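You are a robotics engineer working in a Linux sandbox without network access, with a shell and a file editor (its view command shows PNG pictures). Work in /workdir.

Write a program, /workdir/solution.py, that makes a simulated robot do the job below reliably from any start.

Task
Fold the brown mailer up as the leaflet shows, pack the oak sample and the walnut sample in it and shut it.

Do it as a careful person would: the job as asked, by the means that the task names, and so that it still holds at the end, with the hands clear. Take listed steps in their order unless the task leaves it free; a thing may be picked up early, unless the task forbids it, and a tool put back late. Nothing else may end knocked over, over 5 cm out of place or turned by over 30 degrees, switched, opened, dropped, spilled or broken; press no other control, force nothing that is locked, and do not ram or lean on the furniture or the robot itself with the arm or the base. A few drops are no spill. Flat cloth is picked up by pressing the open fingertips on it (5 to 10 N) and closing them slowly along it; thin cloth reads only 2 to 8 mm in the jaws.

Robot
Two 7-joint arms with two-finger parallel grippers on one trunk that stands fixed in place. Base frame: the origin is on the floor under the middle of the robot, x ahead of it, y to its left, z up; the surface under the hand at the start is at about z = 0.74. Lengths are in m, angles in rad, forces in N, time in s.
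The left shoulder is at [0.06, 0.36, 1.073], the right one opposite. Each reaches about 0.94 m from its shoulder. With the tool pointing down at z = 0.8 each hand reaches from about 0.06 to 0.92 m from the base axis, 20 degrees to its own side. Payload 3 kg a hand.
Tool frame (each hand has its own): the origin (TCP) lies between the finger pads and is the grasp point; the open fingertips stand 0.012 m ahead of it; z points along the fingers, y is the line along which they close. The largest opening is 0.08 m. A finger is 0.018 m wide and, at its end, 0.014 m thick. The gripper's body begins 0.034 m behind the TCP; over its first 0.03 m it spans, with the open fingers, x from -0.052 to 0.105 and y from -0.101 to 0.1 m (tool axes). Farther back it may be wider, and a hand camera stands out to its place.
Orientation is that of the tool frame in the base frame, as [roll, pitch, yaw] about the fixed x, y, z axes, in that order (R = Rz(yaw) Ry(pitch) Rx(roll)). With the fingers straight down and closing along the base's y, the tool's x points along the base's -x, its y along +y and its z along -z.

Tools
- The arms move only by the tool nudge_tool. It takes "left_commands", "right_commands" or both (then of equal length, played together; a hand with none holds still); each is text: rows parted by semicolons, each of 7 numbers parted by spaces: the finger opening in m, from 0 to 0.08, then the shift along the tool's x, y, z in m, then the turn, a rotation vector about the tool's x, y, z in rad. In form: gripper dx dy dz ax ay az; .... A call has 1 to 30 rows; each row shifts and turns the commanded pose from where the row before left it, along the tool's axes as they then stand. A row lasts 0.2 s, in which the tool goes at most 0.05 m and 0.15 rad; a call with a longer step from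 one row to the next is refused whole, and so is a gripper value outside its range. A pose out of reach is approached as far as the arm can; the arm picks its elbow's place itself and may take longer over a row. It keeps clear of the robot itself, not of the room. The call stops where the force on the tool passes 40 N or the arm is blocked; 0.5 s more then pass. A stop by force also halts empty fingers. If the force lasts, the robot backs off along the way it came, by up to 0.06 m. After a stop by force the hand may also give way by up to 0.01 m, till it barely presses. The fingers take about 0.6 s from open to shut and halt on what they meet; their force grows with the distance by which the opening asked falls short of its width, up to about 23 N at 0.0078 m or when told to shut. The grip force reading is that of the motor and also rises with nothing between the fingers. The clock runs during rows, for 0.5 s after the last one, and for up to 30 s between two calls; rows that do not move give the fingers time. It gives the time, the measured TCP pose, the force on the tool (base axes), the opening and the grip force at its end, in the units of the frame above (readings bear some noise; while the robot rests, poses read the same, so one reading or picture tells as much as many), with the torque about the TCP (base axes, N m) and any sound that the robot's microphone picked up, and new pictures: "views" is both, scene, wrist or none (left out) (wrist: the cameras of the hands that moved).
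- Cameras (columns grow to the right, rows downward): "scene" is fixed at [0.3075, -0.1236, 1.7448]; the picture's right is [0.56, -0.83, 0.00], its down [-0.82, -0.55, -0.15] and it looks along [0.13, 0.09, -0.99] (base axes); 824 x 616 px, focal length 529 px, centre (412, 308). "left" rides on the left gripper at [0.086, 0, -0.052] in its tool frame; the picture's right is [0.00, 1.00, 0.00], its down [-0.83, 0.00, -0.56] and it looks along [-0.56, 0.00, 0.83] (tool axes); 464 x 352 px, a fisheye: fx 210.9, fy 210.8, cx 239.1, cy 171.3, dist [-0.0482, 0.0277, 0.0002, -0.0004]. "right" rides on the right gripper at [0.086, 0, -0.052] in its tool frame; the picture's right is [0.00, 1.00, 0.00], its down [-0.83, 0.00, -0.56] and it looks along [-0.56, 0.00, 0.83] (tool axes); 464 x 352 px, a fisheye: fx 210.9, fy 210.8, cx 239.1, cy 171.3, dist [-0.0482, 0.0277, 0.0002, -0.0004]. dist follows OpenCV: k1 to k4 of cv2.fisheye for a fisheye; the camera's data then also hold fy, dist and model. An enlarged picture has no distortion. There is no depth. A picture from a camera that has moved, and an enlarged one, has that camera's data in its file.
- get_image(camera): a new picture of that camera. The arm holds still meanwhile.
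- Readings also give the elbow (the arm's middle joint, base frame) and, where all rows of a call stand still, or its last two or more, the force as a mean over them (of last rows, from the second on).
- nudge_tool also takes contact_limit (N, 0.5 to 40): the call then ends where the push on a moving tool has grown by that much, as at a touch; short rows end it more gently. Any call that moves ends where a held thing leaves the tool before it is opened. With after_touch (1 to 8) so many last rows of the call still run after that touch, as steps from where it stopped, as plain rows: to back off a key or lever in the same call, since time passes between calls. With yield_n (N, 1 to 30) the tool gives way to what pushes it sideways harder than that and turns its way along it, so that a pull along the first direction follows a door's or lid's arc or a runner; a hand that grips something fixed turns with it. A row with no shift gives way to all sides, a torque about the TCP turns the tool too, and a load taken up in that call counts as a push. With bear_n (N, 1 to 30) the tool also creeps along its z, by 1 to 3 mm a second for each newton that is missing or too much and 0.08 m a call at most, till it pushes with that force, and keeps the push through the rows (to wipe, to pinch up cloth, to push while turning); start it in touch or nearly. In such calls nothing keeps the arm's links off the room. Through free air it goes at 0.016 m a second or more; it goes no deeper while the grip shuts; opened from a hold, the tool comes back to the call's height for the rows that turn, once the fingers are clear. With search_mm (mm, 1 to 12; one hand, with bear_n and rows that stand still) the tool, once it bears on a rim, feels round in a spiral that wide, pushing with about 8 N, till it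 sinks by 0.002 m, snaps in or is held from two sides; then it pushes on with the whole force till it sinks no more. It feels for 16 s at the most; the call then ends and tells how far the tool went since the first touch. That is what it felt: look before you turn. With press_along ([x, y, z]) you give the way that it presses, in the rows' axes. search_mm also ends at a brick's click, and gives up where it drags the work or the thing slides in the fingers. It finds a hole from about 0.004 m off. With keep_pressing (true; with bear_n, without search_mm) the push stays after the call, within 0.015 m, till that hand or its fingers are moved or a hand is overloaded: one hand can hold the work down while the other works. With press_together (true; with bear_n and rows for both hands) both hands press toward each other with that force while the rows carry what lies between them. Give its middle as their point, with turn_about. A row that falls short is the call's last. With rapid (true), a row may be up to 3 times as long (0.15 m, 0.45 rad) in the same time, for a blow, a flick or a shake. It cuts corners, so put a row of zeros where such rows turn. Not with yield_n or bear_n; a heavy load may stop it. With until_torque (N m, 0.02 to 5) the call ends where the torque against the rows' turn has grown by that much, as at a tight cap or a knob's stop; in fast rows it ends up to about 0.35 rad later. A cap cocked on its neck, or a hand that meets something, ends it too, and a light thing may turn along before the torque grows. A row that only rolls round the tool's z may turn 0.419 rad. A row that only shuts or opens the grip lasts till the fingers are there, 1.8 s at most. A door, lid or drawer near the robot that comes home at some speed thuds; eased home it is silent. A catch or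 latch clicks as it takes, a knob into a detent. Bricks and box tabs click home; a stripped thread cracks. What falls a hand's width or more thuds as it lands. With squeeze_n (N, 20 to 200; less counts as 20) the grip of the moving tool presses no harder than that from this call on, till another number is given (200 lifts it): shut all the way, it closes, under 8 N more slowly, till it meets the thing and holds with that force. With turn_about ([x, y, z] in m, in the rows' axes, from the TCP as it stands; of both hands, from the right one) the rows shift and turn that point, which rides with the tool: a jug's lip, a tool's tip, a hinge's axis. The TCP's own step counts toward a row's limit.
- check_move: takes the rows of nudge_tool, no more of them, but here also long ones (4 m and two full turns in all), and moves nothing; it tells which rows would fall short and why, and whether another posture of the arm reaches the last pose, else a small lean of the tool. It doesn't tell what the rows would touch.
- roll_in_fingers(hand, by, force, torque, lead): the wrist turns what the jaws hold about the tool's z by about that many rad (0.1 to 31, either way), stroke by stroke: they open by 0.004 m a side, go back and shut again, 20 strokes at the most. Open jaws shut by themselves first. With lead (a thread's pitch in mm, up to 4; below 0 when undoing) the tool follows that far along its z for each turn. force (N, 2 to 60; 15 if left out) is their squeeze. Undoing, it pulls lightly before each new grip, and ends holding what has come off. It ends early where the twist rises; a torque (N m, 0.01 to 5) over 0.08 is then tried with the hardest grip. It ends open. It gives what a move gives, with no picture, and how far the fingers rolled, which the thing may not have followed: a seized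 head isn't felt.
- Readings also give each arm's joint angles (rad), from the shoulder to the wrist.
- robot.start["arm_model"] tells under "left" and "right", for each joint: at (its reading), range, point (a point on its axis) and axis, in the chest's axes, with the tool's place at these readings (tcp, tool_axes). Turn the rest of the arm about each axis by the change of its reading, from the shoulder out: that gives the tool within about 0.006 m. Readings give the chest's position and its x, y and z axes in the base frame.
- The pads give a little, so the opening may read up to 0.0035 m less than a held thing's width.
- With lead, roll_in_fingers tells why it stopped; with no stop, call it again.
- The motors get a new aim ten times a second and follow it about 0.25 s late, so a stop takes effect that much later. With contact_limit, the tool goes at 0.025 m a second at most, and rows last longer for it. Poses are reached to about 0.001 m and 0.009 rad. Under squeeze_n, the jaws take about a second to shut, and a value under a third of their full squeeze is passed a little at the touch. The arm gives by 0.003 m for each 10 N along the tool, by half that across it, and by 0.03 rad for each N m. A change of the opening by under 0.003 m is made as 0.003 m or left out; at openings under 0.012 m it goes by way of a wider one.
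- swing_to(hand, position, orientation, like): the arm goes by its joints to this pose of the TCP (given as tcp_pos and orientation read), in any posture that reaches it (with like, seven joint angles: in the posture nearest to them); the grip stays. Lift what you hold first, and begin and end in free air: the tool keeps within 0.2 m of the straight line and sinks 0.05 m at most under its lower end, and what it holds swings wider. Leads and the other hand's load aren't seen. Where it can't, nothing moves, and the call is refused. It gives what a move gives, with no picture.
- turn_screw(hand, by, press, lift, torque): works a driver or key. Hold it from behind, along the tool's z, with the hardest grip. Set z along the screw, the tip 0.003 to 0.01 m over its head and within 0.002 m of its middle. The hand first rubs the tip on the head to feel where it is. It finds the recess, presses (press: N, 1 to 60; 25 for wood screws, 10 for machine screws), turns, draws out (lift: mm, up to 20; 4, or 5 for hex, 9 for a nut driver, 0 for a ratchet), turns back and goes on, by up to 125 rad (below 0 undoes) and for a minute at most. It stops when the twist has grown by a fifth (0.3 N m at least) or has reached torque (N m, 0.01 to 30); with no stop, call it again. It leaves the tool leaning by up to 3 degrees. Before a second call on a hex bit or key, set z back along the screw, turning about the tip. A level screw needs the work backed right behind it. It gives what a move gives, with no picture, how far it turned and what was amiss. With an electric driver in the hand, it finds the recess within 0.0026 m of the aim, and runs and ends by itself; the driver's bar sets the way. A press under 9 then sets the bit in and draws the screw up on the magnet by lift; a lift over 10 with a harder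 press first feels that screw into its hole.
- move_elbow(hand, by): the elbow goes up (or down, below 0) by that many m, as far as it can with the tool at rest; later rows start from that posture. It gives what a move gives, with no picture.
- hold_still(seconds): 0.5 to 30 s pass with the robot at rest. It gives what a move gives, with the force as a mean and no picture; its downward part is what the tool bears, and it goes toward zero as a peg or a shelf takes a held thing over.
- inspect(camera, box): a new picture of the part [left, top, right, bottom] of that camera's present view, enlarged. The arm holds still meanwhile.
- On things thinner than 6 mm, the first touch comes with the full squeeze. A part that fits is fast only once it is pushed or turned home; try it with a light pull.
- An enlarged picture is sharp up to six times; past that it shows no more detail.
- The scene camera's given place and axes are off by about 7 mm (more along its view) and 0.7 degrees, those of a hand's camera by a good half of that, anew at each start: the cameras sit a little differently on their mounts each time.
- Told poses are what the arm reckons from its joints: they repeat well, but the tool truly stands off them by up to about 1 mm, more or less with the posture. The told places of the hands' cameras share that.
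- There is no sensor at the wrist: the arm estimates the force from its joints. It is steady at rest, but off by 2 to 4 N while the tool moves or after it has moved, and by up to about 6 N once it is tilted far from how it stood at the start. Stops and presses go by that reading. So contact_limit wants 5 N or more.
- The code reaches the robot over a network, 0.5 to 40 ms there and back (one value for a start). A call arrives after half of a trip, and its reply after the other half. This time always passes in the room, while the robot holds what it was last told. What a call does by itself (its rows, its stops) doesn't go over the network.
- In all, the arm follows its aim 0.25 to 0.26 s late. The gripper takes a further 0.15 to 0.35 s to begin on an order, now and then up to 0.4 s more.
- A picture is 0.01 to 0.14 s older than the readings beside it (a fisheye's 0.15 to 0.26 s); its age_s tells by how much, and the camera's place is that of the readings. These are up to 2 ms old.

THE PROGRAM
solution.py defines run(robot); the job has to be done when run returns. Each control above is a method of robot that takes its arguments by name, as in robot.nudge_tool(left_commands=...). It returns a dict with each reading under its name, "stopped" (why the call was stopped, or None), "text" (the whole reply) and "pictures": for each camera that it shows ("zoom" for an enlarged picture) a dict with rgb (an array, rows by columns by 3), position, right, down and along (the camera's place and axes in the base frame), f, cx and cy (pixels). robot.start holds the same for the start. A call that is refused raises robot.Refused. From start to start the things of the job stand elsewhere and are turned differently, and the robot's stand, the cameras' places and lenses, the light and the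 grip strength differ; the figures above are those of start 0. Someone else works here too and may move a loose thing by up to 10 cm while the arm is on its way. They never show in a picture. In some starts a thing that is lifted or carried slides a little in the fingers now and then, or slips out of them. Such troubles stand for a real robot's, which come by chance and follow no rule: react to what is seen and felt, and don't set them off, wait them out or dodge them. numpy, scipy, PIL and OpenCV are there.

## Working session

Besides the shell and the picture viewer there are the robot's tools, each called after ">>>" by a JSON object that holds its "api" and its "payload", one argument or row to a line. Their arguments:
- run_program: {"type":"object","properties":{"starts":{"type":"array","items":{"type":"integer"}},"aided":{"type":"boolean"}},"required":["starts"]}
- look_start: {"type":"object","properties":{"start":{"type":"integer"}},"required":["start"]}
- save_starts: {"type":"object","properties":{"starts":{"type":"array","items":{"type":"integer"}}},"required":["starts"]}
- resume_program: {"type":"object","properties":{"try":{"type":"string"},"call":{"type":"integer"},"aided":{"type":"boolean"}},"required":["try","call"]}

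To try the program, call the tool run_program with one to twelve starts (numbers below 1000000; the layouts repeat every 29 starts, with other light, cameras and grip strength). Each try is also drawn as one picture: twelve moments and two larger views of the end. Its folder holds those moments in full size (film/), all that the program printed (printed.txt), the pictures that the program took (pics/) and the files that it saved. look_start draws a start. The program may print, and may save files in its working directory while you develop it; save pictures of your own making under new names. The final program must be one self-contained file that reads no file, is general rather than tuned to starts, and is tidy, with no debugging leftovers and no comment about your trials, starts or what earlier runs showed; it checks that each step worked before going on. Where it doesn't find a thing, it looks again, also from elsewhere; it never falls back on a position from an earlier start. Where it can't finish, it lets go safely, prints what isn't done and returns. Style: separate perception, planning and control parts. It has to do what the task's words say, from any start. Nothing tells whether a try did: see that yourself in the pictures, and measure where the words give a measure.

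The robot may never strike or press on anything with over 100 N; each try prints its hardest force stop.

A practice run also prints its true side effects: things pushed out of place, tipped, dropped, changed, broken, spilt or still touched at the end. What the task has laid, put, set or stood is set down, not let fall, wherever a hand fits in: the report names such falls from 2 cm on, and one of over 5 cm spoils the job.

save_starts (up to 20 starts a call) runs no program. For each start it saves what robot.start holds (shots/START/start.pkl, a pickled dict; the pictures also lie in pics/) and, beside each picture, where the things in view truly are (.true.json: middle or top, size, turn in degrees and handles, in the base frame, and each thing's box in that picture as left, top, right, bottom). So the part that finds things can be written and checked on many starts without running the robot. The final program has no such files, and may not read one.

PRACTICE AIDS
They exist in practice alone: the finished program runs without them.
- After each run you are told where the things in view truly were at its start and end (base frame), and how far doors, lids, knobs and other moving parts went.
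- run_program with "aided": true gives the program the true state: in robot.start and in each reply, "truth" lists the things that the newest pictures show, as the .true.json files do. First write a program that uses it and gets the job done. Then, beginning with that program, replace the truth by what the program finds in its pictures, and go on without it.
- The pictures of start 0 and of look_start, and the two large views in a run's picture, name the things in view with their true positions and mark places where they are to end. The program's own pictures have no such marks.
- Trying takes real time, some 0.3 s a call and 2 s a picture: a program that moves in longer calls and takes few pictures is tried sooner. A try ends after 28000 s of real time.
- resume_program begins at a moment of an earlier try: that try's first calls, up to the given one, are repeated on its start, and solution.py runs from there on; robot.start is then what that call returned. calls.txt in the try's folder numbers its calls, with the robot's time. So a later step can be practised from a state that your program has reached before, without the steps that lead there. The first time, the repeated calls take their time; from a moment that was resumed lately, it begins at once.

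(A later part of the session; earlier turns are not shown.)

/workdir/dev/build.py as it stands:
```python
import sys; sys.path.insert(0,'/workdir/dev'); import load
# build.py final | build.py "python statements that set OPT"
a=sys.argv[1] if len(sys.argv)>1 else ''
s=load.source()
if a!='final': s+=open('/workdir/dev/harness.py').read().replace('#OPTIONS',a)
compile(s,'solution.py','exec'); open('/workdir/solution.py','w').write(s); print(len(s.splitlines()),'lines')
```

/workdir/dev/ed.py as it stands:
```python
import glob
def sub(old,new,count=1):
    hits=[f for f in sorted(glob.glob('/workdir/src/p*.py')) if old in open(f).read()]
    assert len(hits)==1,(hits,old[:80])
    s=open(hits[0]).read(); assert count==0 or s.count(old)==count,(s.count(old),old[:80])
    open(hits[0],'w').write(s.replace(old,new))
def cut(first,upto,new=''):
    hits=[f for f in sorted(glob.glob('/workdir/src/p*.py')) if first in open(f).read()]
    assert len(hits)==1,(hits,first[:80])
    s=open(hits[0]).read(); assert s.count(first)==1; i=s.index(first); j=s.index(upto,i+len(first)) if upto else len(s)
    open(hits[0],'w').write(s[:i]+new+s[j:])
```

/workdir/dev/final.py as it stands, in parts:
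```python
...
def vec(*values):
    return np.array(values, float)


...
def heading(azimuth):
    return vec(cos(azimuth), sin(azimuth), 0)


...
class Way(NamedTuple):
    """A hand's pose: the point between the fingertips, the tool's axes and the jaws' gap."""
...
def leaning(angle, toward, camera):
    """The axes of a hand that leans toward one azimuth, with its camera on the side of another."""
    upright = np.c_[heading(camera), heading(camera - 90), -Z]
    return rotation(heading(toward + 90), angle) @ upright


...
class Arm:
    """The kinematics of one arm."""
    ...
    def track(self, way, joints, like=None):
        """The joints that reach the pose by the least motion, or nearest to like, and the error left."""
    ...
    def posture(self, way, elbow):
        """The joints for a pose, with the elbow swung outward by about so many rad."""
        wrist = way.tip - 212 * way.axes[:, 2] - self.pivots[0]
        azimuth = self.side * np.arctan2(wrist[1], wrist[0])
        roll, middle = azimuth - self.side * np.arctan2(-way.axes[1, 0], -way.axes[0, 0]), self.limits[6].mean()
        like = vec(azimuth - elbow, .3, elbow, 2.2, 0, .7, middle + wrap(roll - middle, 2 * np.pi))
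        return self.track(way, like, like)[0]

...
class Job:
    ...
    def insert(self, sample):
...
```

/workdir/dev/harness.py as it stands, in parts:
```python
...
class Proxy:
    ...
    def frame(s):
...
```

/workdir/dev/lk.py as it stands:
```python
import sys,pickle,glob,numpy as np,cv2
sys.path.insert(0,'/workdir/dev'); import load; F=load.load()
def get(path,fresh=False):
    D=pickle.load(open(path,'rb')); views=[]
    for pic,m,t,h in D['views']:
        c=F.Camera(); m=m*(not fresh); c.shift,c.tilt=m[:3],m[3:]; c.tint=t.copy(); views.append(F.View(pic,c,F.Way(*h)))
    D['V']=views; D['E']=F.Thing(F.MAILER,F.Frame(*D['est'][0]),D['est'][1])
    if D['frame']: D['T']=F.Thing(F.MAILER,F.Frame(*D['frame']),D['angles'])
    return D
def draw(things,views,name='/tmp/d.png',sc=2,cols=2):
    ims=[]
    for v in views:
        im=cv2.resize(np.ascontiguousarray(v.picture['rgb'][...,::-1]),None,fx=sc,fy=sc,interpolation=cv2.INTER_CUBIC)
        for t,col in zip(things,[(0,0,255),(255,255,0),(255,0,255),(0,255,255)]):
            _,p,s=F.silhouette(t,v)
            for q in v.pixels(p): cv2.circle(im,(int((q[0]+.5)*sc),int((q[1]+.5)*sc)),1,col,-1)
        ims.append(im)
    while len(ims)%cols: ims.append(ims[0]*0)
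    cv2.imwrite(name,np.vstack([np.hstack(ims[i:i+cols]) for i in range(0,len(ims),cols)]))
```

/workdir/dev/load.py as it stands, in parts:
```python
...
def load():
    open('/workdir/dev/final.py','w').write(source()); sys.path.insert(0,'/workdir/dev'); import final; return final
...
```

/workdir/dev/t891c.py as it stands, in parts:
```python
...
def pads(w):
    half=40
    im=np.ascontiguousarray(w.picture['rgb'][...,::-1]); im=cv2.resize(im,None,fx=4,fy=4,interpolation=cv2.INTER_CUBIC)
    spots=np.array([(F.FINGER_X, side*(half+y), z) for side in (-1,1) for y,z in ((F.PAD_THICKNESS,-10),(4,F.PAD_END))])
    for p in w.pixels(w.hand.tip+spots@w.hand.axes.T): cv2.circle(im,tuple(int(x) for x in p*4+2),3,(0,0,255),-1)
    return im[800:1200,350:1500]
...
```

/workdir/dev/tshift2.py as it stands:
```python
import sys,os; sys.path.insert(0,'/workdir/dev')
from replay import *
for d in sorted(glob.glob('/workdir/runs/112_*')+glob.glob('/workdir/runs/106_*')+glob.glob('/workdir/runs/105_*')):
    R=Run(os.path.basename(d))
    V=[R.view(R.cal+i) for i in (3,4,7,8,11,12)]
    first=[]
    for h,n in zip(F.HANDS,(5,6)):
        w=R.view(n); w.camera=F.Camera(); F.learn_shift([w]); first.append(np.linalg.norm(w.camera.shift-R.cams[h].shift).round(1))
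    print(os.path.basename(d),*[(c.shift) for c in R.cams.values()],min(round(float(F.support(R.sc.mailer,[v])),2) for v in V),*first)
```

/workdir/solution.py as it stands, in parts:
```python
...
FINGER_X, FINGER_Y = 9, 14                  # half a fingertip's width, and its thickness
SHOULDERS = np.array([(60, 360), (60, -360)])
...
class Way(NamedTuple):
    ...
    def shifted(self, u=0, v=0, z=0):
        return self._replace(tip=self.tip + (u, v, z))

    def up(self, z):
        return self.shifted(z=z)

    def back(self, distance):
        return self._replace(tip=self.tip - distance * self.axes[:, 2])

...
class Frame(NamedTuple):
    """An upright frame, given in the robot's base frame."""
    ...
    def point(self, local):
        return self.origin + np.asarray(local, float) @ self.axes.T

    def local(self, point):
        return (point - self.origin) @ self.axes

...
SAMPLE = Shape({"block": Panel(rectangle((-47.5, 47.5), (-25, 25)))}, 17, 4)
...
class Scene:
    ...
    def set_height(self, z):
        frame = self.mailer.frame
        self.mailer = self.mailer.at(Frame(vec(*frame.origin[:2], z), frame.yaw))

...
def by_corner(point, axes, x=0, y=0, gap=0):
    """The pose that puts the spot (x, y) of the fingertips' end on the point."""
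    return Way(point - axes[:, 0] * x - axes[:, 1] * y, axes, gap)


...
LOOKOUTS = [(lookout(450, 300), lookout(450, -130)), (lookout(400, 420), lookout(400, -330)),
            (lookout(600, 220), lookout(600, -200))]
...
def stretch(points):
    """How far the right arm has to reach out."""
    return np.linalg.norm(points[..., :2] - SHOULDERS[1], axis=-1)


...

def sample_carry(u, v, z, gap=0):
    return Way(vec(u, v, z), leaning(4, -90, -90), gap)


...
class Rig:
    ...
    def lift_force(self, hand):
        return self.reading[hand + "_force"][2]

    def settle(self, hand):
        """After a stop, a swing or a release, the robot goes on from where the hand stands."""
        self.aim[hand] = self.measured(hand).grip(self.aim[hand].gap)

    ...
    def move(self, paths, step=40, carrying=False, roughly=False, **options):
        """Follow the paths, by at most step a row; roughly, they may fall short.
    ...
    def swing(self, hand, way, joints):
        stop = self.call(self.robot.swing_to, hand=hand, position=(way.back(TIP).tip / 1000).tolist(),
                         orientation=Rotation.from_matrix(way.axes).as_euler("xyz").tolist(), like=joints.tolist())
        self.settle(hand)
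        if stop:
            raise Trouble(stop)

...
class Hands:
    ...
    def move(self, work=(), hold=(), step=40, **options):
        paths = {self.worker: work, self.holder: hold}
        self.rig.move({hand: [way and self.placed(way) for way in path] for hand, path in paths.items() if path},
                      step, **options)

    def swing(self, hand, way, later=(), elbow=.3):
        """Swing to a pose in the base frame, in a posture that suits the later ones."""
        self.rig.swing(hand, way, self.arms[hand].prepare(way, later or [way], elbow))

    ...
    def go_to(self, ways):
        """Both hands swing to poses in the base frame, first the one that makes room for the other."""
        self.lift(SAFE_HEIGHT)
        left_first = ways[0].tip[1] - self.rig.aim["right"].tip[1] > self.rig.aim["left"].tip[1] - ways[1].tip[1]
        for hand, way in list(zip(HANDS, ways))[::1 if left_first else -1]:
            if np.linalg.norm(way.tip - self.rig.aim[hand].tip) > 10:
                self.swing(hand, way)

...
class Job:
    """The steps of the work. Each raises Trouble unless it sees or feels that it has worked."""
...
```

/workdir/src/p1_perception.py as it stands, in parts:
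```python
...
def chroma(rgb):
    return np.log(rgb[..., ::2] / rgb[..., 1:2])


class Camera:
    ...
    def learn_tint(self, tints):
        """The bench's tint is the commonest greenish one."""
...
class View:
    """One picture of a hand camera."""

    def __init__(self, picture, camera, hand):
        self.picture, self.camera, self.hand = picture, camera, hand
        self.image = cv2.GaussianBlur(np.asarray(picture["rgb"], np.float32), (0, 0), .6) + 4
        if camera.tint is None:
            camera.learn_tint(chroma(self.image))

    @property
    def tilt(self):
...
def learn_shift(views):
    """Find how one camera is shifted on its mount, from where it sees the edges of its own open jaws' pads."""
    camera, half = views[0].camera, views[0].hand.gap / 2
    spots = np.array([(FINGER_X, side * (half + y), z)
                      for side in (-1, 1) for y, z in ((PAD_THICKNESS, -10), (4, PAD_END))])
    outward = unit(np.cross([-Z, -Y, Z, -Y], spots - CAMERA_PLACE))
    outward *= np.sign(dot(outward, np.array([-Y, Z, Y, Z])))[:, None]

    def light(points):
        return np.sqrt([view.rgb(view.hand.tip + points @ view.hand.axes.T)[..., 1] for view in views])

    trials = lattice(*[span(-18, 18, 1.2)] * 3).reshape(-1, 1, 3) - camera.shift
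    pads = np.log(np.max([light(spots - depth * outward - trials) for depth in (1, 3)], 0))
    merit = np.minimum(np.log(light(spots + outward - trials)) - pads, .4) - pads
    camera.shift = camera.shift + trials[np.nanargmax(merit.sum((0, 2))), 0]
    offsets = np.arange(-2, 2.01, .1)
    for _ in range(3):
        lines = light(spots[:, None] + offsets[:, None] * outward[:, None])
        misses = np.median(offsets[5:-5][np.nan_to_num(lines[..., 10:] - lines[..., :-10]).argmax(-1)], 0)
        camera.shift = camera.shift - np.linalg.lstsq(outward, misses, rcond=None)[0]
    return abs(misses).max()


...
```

View /workdir/dev/tshift.png

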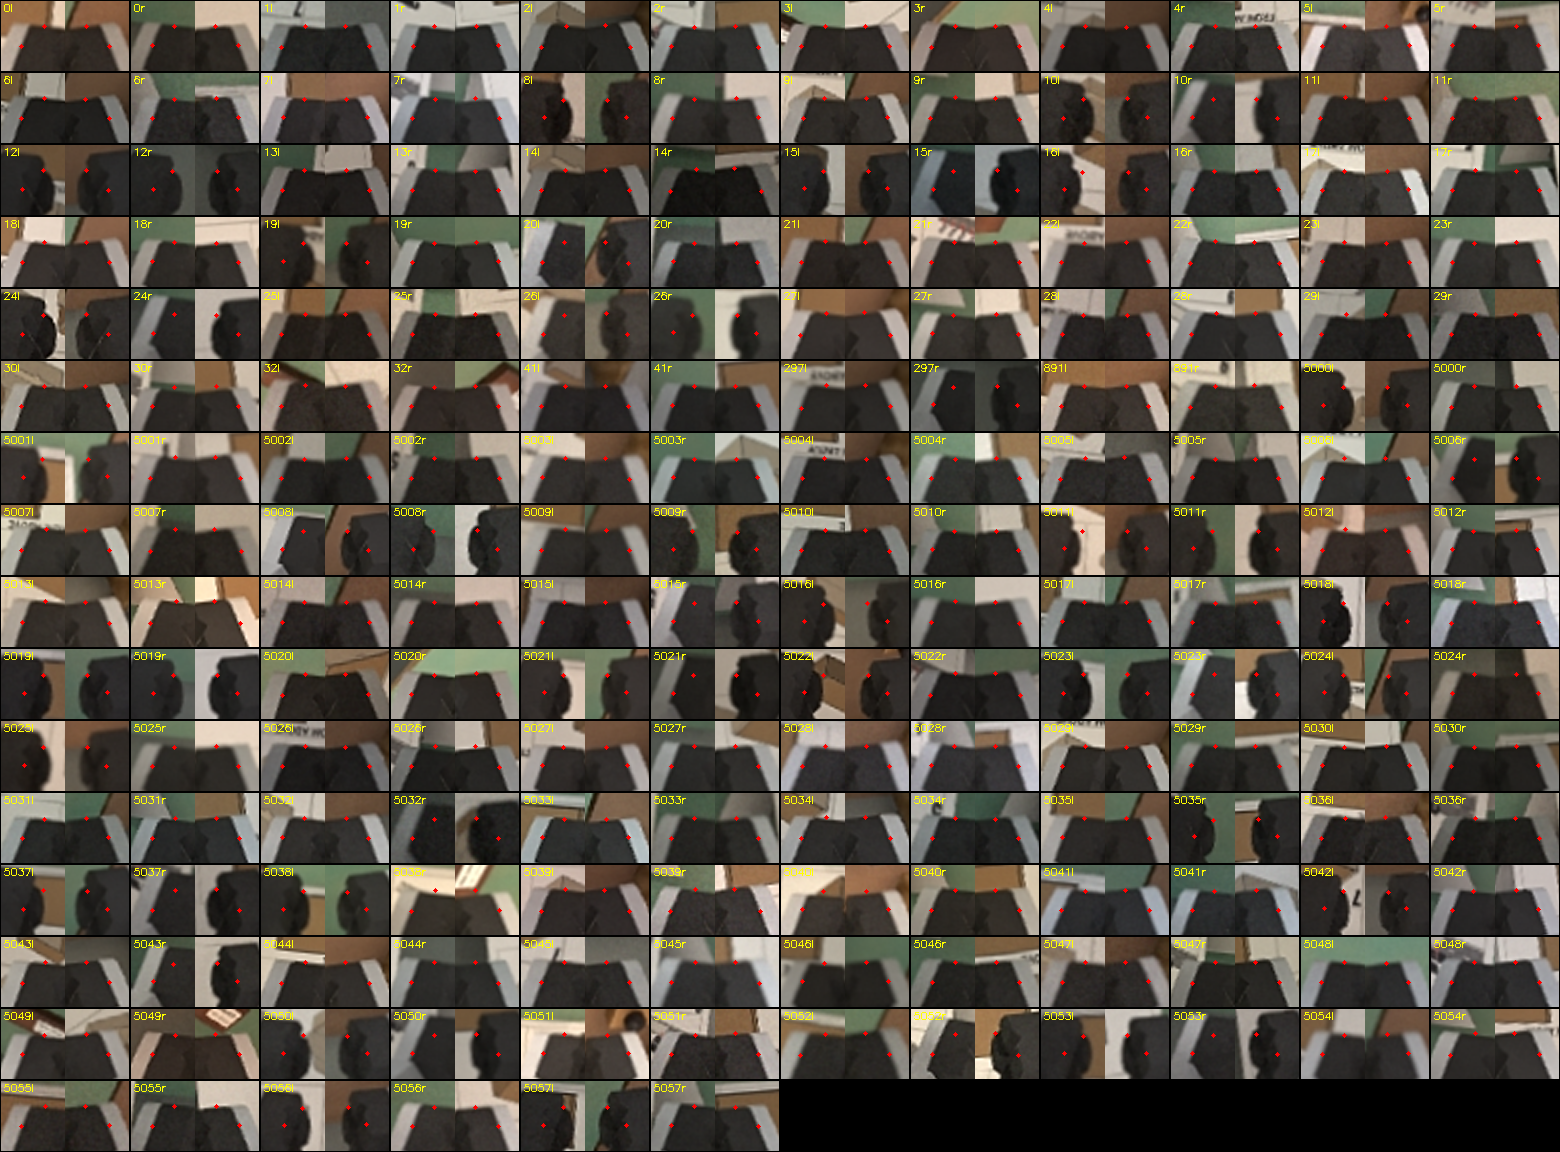

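```bash
cd /workdir; python3 - <<'E'
import sys; sys.path.insert(0,'dev')
from ed import *
cut('    pads = np.log(np.max([','    offsets = np.arange(-2, 2.01','''    pads = np.max([light(spots - depth * outward - trials) for depth in (1, 3)], (0, -1))
    contrast = np.minimum(np.log(light(spots + outward - trials) / pads[..., None]), .4)
    camera.shift = camera.shift + trials[np.nanargmax(contrast.sum((0, 2))), 0]
''')
E
python3 dev/tshift.py | awk 'NR==1 || $NF>.55'
sed -i 's/zip(F.HANDS,(5,6))/zip(F.HANDS,sorted(R.B)[:2])/' dev/tshift2.py; python3 dev/tshift2.py
```

```text
0.06242632865905762 186 [-1.5  0.4  0.6] [3.3 2.6 4.4] [10.7  6.9 11.1]
19 left [-6.3  3.3  3.5] 0.9999999999999991
23 right [ 2.1  1.7 -1.6] 0.5999999999999988
24 right [-2.8 -1.  -0.7] 0.6000000000000023
29 left [-6.3  4.9  1.8] 0.6000000000000023
30 right [-1.2  0.7 -2. ] 0.8000000000000025
5006 left [-0.5 -0.1 -0.9] 1.2000000000000028
5022 left [-2.6  0.8  3.9] 0.6000000000000023
5026 right [-3.7  4.3  3.3] 1.300000000000003
5037 left [-7.1 -1.6  3.5] 1.0000000000000027
5038 right [-3.8 -1.9  2.7] 0.9000000000000026
5040 left [ 1.4  0.4 -9.2] 0.7999999999999989
105_start290 [ 0.8 -2.5  0.8] [ 5.5 -1.7 -3.4] 0.95 0.3 0.2
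105_start291 [-2.2  8.2  5. ] [-0.3 -0.8 -0.6] 0.95 0.4 0.0
105_start292 [-1.8 -2.9 -1.5] [ 2.2 -3.6 -8.8] 0.79 0.1 0.3
105_start293 [0.2 1.8 2.4] [-5.6  2.2  3.8] 0.83 0.1 0.2
105_start295 [-3.5 -1.9 -3.7] [-4.5  0.6  3.4] 0.94 0.1 0.1
105_start297 [-5.  -5.8 10.6] [ 0.6  0.6 -7.2] 0.9 0.2 0.0
105_start298 [-6.9 -4.3  2.4] [1.9 0.7 1.3] 0.88 0.0 0.3
105_start299 [-3.4  2.8  1.5] [-9.4 -3.1  6.5] 0.94 0.1 0.1
105_start301 [ 3.8 -0.2 -2.9] [-3.  -1.3  5.8] 0.93 0.1 0.2
105_start302 [-4.8  0.9  3.7] [-1.8  0.6  5.2] 0.94 1.3 0.1
105_start306 [ 2.6  3.3 -7.6] [-0.8  1.6  0.5] 0.92 0.6 0.2
105_start313 [-1.6 -1.7 -2.8] [-0.9  0.2 -3.7] 0.89 0.1 0.1
106_start584 [ 2.4  0.1 -1.5] [-3.7  0.1 -1.8] 0.95 0.3 0.1
106_start586 [-4.8  3.5 -2.8] [ 0.3 -1.4  3.6] 0.94 0.4 0.3
106_start590 [-2.8 -0.2 -0.1] [-1.7  1.  -3.4] 0.94 0.0 0.3
106_start593 [-8.   1.7  2.4] [-2.4  4.5  4.6] 0.94 0.2 0.1
106_start594 [-0.8  3.5  3.4] [-0.1  5.3 -4.5] 0.94 0.0 0.1
106_start595 [-2.6  0.2  0.2] [-1.  -1.7 -5.4] 0.95 0.2 0.5
106_start597 [-1.6  1.4  1.3] [ 0.1 -3.5 -4.7] 0.93 0.3 0.1
106_start607 [ 1.7 -0.3  0. ] [ 4.6 -0.  -4.7] 0.93 0.1 0.3
106_start608 [-0.1 -0.5  2. ] [-5.4 -0.1  0. ] 0.95 0.1 0.0
112_start873 [-4.2  3.1  3.4] [-0.   3.7  1.5] 0.86 0.2 0.0
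112_start882 [-0.6  0.4 -6.1] [ 0.7  1.7 -0. ] 0.92 0.6 0.0
112_start884 [ 2.4  1.3 -3.5] [-2.4  5.4  2.2] 0.94 0.3 0.2
112_start885 [-2.2  2.9 -0.1] [-0.1  4.   5.5] 0.95 0.1 0.3
112_start888 [ 1.3 -0.8 -0.2] [-2.5 -0.8 -1.3] 0.93 0.2 0.0
112_start889 [-0.4 -0.6  1.9] [-5.2  0.2 -2.5] 0.92 0.8 0.2
112_start890 [-6.4 -2.2  2.9] [ 5.7  2.1 -2.6] 0.93 0.1 0.5
112_start891 [ 2.8 -1.7  2.1] [-11.    5.    7.2] 0.93 0.6 0.3
112_start892 [ 1.9 -1.1 -4.2] [-4.3  2.   1.6] 0.95 0.2 0.0
112_start893 [-0.  -0.5  0.7] [-1.2 -2.3  0.9] 0.9 0.3 0.5
112_start894 [0.6 2.9 3. ] [-1.3  5.6  1. ] 0.95 0.7 0.4
112_start895 [-0.7 -0.5 -0.2] [-4.1 -1.6  2.3] 0.95 0.8 0.2
```

```bash
cd /workdir; python3 - <<'E'
import sys; sys.path.insert(0,'dev')
from ed import *
sub('''        camera.shift = camera.shift - np.linalg.lstsq(outward, misses, rcond=None)[0]
    return abs(misses).max()
''','''        camera.shift = camera.shift - np.linalg.lstsq(outward, misses, rcond=None)[0]
''')
sub('''            camera.learn_tint(chroma(self.image))
''','''            camera.learn_tint(chroma(self.image))
            learn_shift([self])
''')
sub('''    """One picture of a hand camera."""''','''    """One picture of a hand camera. The first, with the jaws still open, shows roughly what that camera is like."""''')
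E
cat > dev/treach.py <<'E'
import sys; sys.path.insert(0,'/workdir/dev')
from lk import *
np.set_printoptions(precision=2,suppress=True,linewidth=200)
S=pickle.load(open('/workdir/shots/3/start.pkl','rb')); A=F.Arm(S,'right'); print(A.limits.T)
for lean,cam in ((0,0),(20,0),(28,0),(30,90),(30,-90),(35,140),(35,-140),(40,155),(40,-155),(45,155),(45,-155),(50,155)):
    best=0
    for r in range(760,1040,10):
        az=30; w=F.Way(F.vec(60,-360,757)+r*F.heading(az),F.leaning(lean,az+180,az+180+cam),0)
        q=A.posture(w,.3); q2,e=A.track(w,q)
        if e<1: best=r; qq=q2
    print(lean,cam,best,qq)
E
python3 dev/treach.py; cat dev/probe.py | head -40
```

```text
[[-2.86 -1.73 -2.86  0.1  -2.86 -0.58 -3.65]
 [ 2.86  1.73  2.86  3.04  2.86  3.12  2.08]]
0 0 800 [ 0.48  1.4   0.12  0.57 -0.13  1.18  0.03]
20 0 860 [ 0.48  1.41  0.1   0.66 -0.13  0.73  0.04]
28 0 880 [ 0.49  1.49  0.09  0.58 -0.12  0.59  0.03]
30 90 880 [ 0.49  1.43  0.08  0.69 -0.12  0.49 -1.53]
30 -90 880 [ 0.49  1.43  0.08  0.69 -0.12  0.49  1.61]
35 140 890 [ 0.49  1.49  0.07  0.63 -0.11  0.41 -2.4 ]
35 -140 870 [ 0.76  1.38 -0.39  0.91  0.74  0.34  2.08]
40 155 890 [ 0.49  1.45  0.05  0.76 -0.11  0.24 -2.65]
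40 -155 890 [ 0.49  1.45  0.05  0.76 -0.11  0.24 -3.53]
45 155 900 [ 0.5   1.57  0.05  0.57 -0.1   0.21 -2.66]
45 -155 900 [ 0.5   1.57  0.05  0.57 -0.1   0.21 -3.54]
50 155 900 [ 0.51  1.59  0.03  0.6  -0.08  0.08 -2.66]
def run(robot):
    P = Probe(robot); rig = P.rig; P.f = P.frame; home = P.frame; rng = np.random.default_rng(1); stats = {}
    def trial(name, grip, shut, first=False):
        P.f = P.frame
        if not first:
            back = np.clip(P.f.local(home.origin)[1], -4, 4)
            grip = grip.shifted(rng.uniform(-8, 8), rng.uniform(-2.5, 2.5) + back * .5, rng.uniform(-2, 2))
            P.go([grip], 15)
        a = P.off()
        P.go([grip.grip(shut)] * 4); w = rig.width('right'); ff = rig.reading['right_finger_force']
        rig.release('right', 36); b = P.off(); stuck = abs(b) > 9
        stats.setdefault(name, []).append('%.1f/%.0f%s' % (w, ff, '!' * int(stuck)))
        if stuck:
            print(name, 'w %.1f f %.1f' % (w, ff), 'off %.1f > %.1f' % (a, b), 'fw %.0f' % P.fw, 'STUCK', flush=True)
            g, sg = grip.grip(36), np.sign(b)
            for k, ways in (('light', [g.grip(2)] * 4), ('full', [g.grip(0)] * 4), ('down', [g.up(-6), g.up(-12), g.up(-12).grip(2)] + [g.up(-12).grip(2)] * 4), ('full', [g.grip(0)] * 4), ('full', [g.grip(0)] * 4)):
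                P.go(ways, 4); rig.release('right', 36); c = P.off(); print('  ', k, '%.1f' % c, 'fw %.0f' % P.fw, 'tilt', P.tilt, flush=True)
                if abs(c) < 9: break
            else: raise SystemExit
    A = wall_grip(45, 33, 85, 0, 36)
    try:
        for k in range(45):
            trial('lean 10', wall_grip(45, 37, 85, 10, 36), 0); trial('lean -12', wall_grip(45, 37, 85, -12, 36), 0)
            trial('lean 10, 89', wall_grip(45, 37, 89, 10, 36), 0); trial('light', A, 2.2)
    except SystemExit: pass
    import collections
    for k, v in stats.items(): print(k, dict(collections.Counter(v)))
```

```bash
cd /workdir; python3 - <<'E'
import sys; sys.path.insert(0,'dev')
from ed import *
sub('''def sample_carry(u, v, z, gap=0):''','''def sample_touch(place):
    """The shut fingertips stand on the part of a sample that is nearest to the right shoulder, in the base frame."""
    shoulder = vec(*SHOULDERS[1], 0)
    spot = place.point(place.local(shoulder).clip((-30, -8, SAMPLE.thickness), (30, 8, SAMPLE.thickness)))
    azimuth = np.degrees(np.arctan2(shoulder[1] - spot[1], shoulder[0] - spot[0]))
    return by_corner(spot, leaning(26, azimuth, azimuth), FINGER_X)


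def sample_carry(u, v, z, gap=0):''')
E
cat > dev/probe.py <<'E'


def run(robot):
    np.set_printoptions(precision=1, suppress=True, linewidth=200)
    job = Job(robot); rig, hands = job.rig, job.hands; job.scene.set_height(740.3)
    def truth(name='walnut sample'):
        for cam in ('scene', 'right', 'left'):
            q = robot.get_image(camera=cam).get('truth') or []
            q = q.get('things', q) if isinstance(q, dict) else q
            for a in q:
                if a['name'] == name:
                    f = Frame(vec(*np.array(a['centre'][:2]) * 1e3, 740.3), a['yaw']); print('  at', f.origin, a['yaw'], 'tilt', a['tilt'], 'R', round(stretch(f.origin))); return f
    hands.go_to(LOOKOUTS[0]); f = truth()
    def drag(f, shift, depth, step, first=False):
        touch = sample_touch(f)
        if first: hands.swing('right', touch.back(300), [touch], .5)
        rig.move({'right': [touch.back(60)]}); f = truth(); touch = sample_touch(f)
        rig.move({'right': [touch.up(8)]}); idle = rig.lift_force('right')
        rig.move({'right': [touch.up(-depth)]}, 2); print('press', depth, np.array(rig.reading['right_force']), idle, 'R', stretch(touch.tip))
        rig.move({'right': [touch.up(-depth).shifted(*shift)]}, step); print('drag', shift, np.array(rig.reading['right_force']))
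        g = truth()
        rig.move({'right': [rig.aim['right'].back(60)]}, 20); g = truth(); print('went', g.origin - f.origin, flush=True)
        return g
    first = True
    for shift, depth, step in (((-60, -30), 2, 8), ((60, 30), 2, 8), ((-60, -30), 3.5, 8), ((80, 70), 3.5, 8), ((10, 20), 3.5, 8), ((-130, -80), 3, 12)):
        try: f = drag(f, shift, depth, step, first)
        except Trouble as t:
            print('trouble', t); rig.settle('right'); rig.move({'right': [rig.aim['right'].back(60)]}, roughly=True); f = truth()
        first = False
E
python3 dev/build.py final; cat dev/probe.py >> solution.py
```

```text
1976 lines
```

>>> {"api": "run_program", "payload": {
  "starts": [32],
  "aided": true
}}

```text
start 32: the program ran to its end; ended at 49 s after 53 calls; force stops 0; side effects: none; picture: runs/116_start32/film.png
truly, at the start (base frame, m): brown mailer middle [0.575, 0.148, 0.741], turned -173.0 degrees; oak sample middle [0.776, -0.162, 0.748], turned 53.0 degrees; brown mailer inside top [0.575, 0.144, 0.743], turned -173.0 degrees; walnut sample middle [0.799, 0.01, 0.748], turned 55.0 degrees; brown mailer right front ear middle [0.45, 0.218, 0.741], turned to -0.0 degrees (shut 90.0, open 0.0); brown mailer front wall middle [0.564, 0.234, 0.741], turned to 0.0 degrees (shut 90.0, open 0.0); brown mailer right outer wall middle [0.452, 0.132, 0.741], turned to -0.0 degrees (shut 90.0, open 0.0); brown mailer tuck flap middle [0.607, -0.105, 0.741], turned to -0.0 degrees (shut 90.0, open 0.0); brown mailer right wall top middle [0.418, 0.128, 0.741], turned to 0.0 degrees (shut 90.0, open 0.0); brown mailer right inner wall middle [0.385, 0.124, 0.741], turned to 0.0 degrees (shut 90.0, open 0.0); brown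 mailer right lid wing middle [0.493, -0.037, 0.741], turned to 0.0 degrees (shut 90.0, open 0.0); brown mailer left front ear middle [0.678, 0.247, 0.741], turned to -0.0 degrees (shut 90.0, open 0.0); brown mailer right back ear middle [0.472, 0.048, 0.741], turned to 0.0 degrees (shut 90.0, open 0.0); brown mailer lid middle [0.596, -0.023, 0.741], turned to -0.0 degrees (shut 90.0, open 0.0); brown mailer back wall middle [0.586, 0.061, 0.741], turned to -0.0 degrees (shut 90.0, open 0.0); brown mailer left outer wall middle [0.698, 0.163, 0.741], turned to -0.0 degrees (shut 90.0, open 0.0)
truly, at the end (base frame, m): brown mailer middle [0.548, 0.139, 0.742], turned 170.0 degrees; oak sample middle [0.776, -0.162, 0.748], turned 53.0 degrees; brown mailer inside top [0.548, 0.135, 0.743], turned 170.0 degrees; walnut sample middle [0.695, -0.014, 0.748], turned 54.0 degrees; brown mailer left lid wing middle [0.621, -0.05, 0.742], turned to 0.0 degrees (shut 90.0, open 0.0); brown mailer left back ear middle [0.647, 0.034, 0.742], turned to 0.0 degrees (shut 90.0, open 0.0); brown mailer lid middle [0.519, -0.031, 0.741], turned to -0.0 degrees (shut 90.0, open 0.0); brown mailer back wall middle [0.533, 0.053, 0.742], turned to -0.0 degrees (shut 90.0, open 0.0); brown mailer tuck flap middle [0.504, -0.112, 0.741], turned to -0.0 degrees (shut 90.0, open 0.0); brown mailer left outer wall middle [0.671, 0.117, 0.742], turned to 0.0 degrees (shut 90.0, open 0.0); brown mailer left wall top middle [0.704, 0.111, 0.742], turned to 0.0 degrees (shut 90.0, open 0.0); brown mailer left inner wall middle [0.737, 0.106, 0.742], turned to 0.0 degrees (shut 90.0, open 0.0); brown mailer right lid wing middle [0.416, -0.014, 0.741], turned to 0.0 degrees (shut 90.0,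 open 0.0); brown mailer left front ear middle [0.677, 0.203, 0.742], turned to 0.0 degrees (shut 90.0, open 0.0); brown mailer right back ear middle [0.42, 0.074, 0.742], turned to 0.0 degrees (shut 90.0, open 0.0); end bracket middle [0.928, -0.115, 0.757], turned 50.0 degrees
truly, parts that move: brown mailer right front ear turns from 90 (shut) to 0 (open) degrees: -0 at the start, -0 to -0 on the way, -0 at the end; brown mailer front wall turns from 90 (shut) to 0 (open) degrees: 0 at the start, 0 to 0 on the way, 0 at the end; brown mailer right outer wall turns from 90 (shut) to 0 (open) degrees: -0 at the start, -0 to -0 on the way, -0 at the end; brown mailer tuck flap turns from 90 (shut) to 0 (open) degrees: -0 at the start, -0 to -0 on the way, -0 at the end; brown mailer right wall top turns from 90 (shut) to 0 (open) degrees: 0 at the start, 0 to 0 on the way, 0 at the end; brown mailer right inner wall turns from 90 (shut) to 0 (open) degrees: 0 at the start, 0 to 0 on the way, 0 at the end; brown mailer right lid wing turns from 90 (shut) to 0 (open) degrees: 0 at the start, 0 to 0 on the way, 0 at the end; brown mailer left front ear turns from 90 (shut) to 0 (open) degrees: -0 at the start, -0 to -0 on the way, 0 at the end
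  at [799.   10.  740.3] 55.0 tilt 0 R 826
  at [799.   10.  740.3] 55.0 tilt 0 R 826
press 2 [ 0.  -1.1  3.5] -1.2 R 804.3788952898675
drag (-60, -30) [0.8 0.2 3.8]
  at [740.  -20.  740.3] 55.0 tilt 0 R 760
  at [738.  -21.  740.3] 55.0 tilt 0 R 758
went [-61. -31.   0.]
  at [738.  -21.  740.3] 55.0 tilt 0 R 758
press 2 [0.2 0.6 2.9] -2.3 R 735.9622639328722
drag (60, 30) [-2.1 -1.   4.1]
  at [798.    9.  740.3] 55.0 tilt 0 R 825
  at [797.    9.  740.3] 55.0 tilt 0 R 824
went [59. 30.  0.]
  at [797.    9.  740.3] 55.0 tilt 0 R 824
press 3.5 [-3.1 -1.9  8.6] -0.8 R 802.1429091418364
drag (-60, -30) [2.  0.2 6.2]
  at [738.  -22.  740.3] 55.0 tilt 0 R 758
  at [735.  -23.  740.3] 56.0 tilt 0 R 754
went [-62. -32.   0.]
  at [735.  -23.  740.3] 56.0 tilt 0 R 754
press 3.5 [-0.8 -1.3  4.7] 0.5 R 732.5262451659846
drag (80, 70) [-0.9 -1.6  5.2]
  at [816.   47.  740.3] 56.0 tilt 0 R 859
  at [814.   47.  740.3] 56.0 tilt 0 R 857
went [79. 70.  0.]
  at [814.   47.  740.3] 56.0 tilt 0 R 857
press 3.5 [-0.2 -1.4  4.7] -0.2 R 834.6639890276244
drag (10, 20) [-1.5 -2.6  5.9]
  at [825.   66.  740.3] 56.0 tilt 0 R 876
  at [823.   66.  740.3] 56.0 tilt 0 R 874
went [ 9. 19.  0.]
  at [823.   66.  740.3] 56.0 tilt 0 R 874
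press 3 [ 1.4 -0.7  5.1] -0.8 R 851.5993814873211
drag (-130, -80) [-0.9 -0.9  3.4]
  at [695.  -14.  740.3] 54.0 tilt 0 R 723
  at [695.  -14.  740.3] 54.0 tilt 0 R 723
went [-128.  -80.    0.]
```

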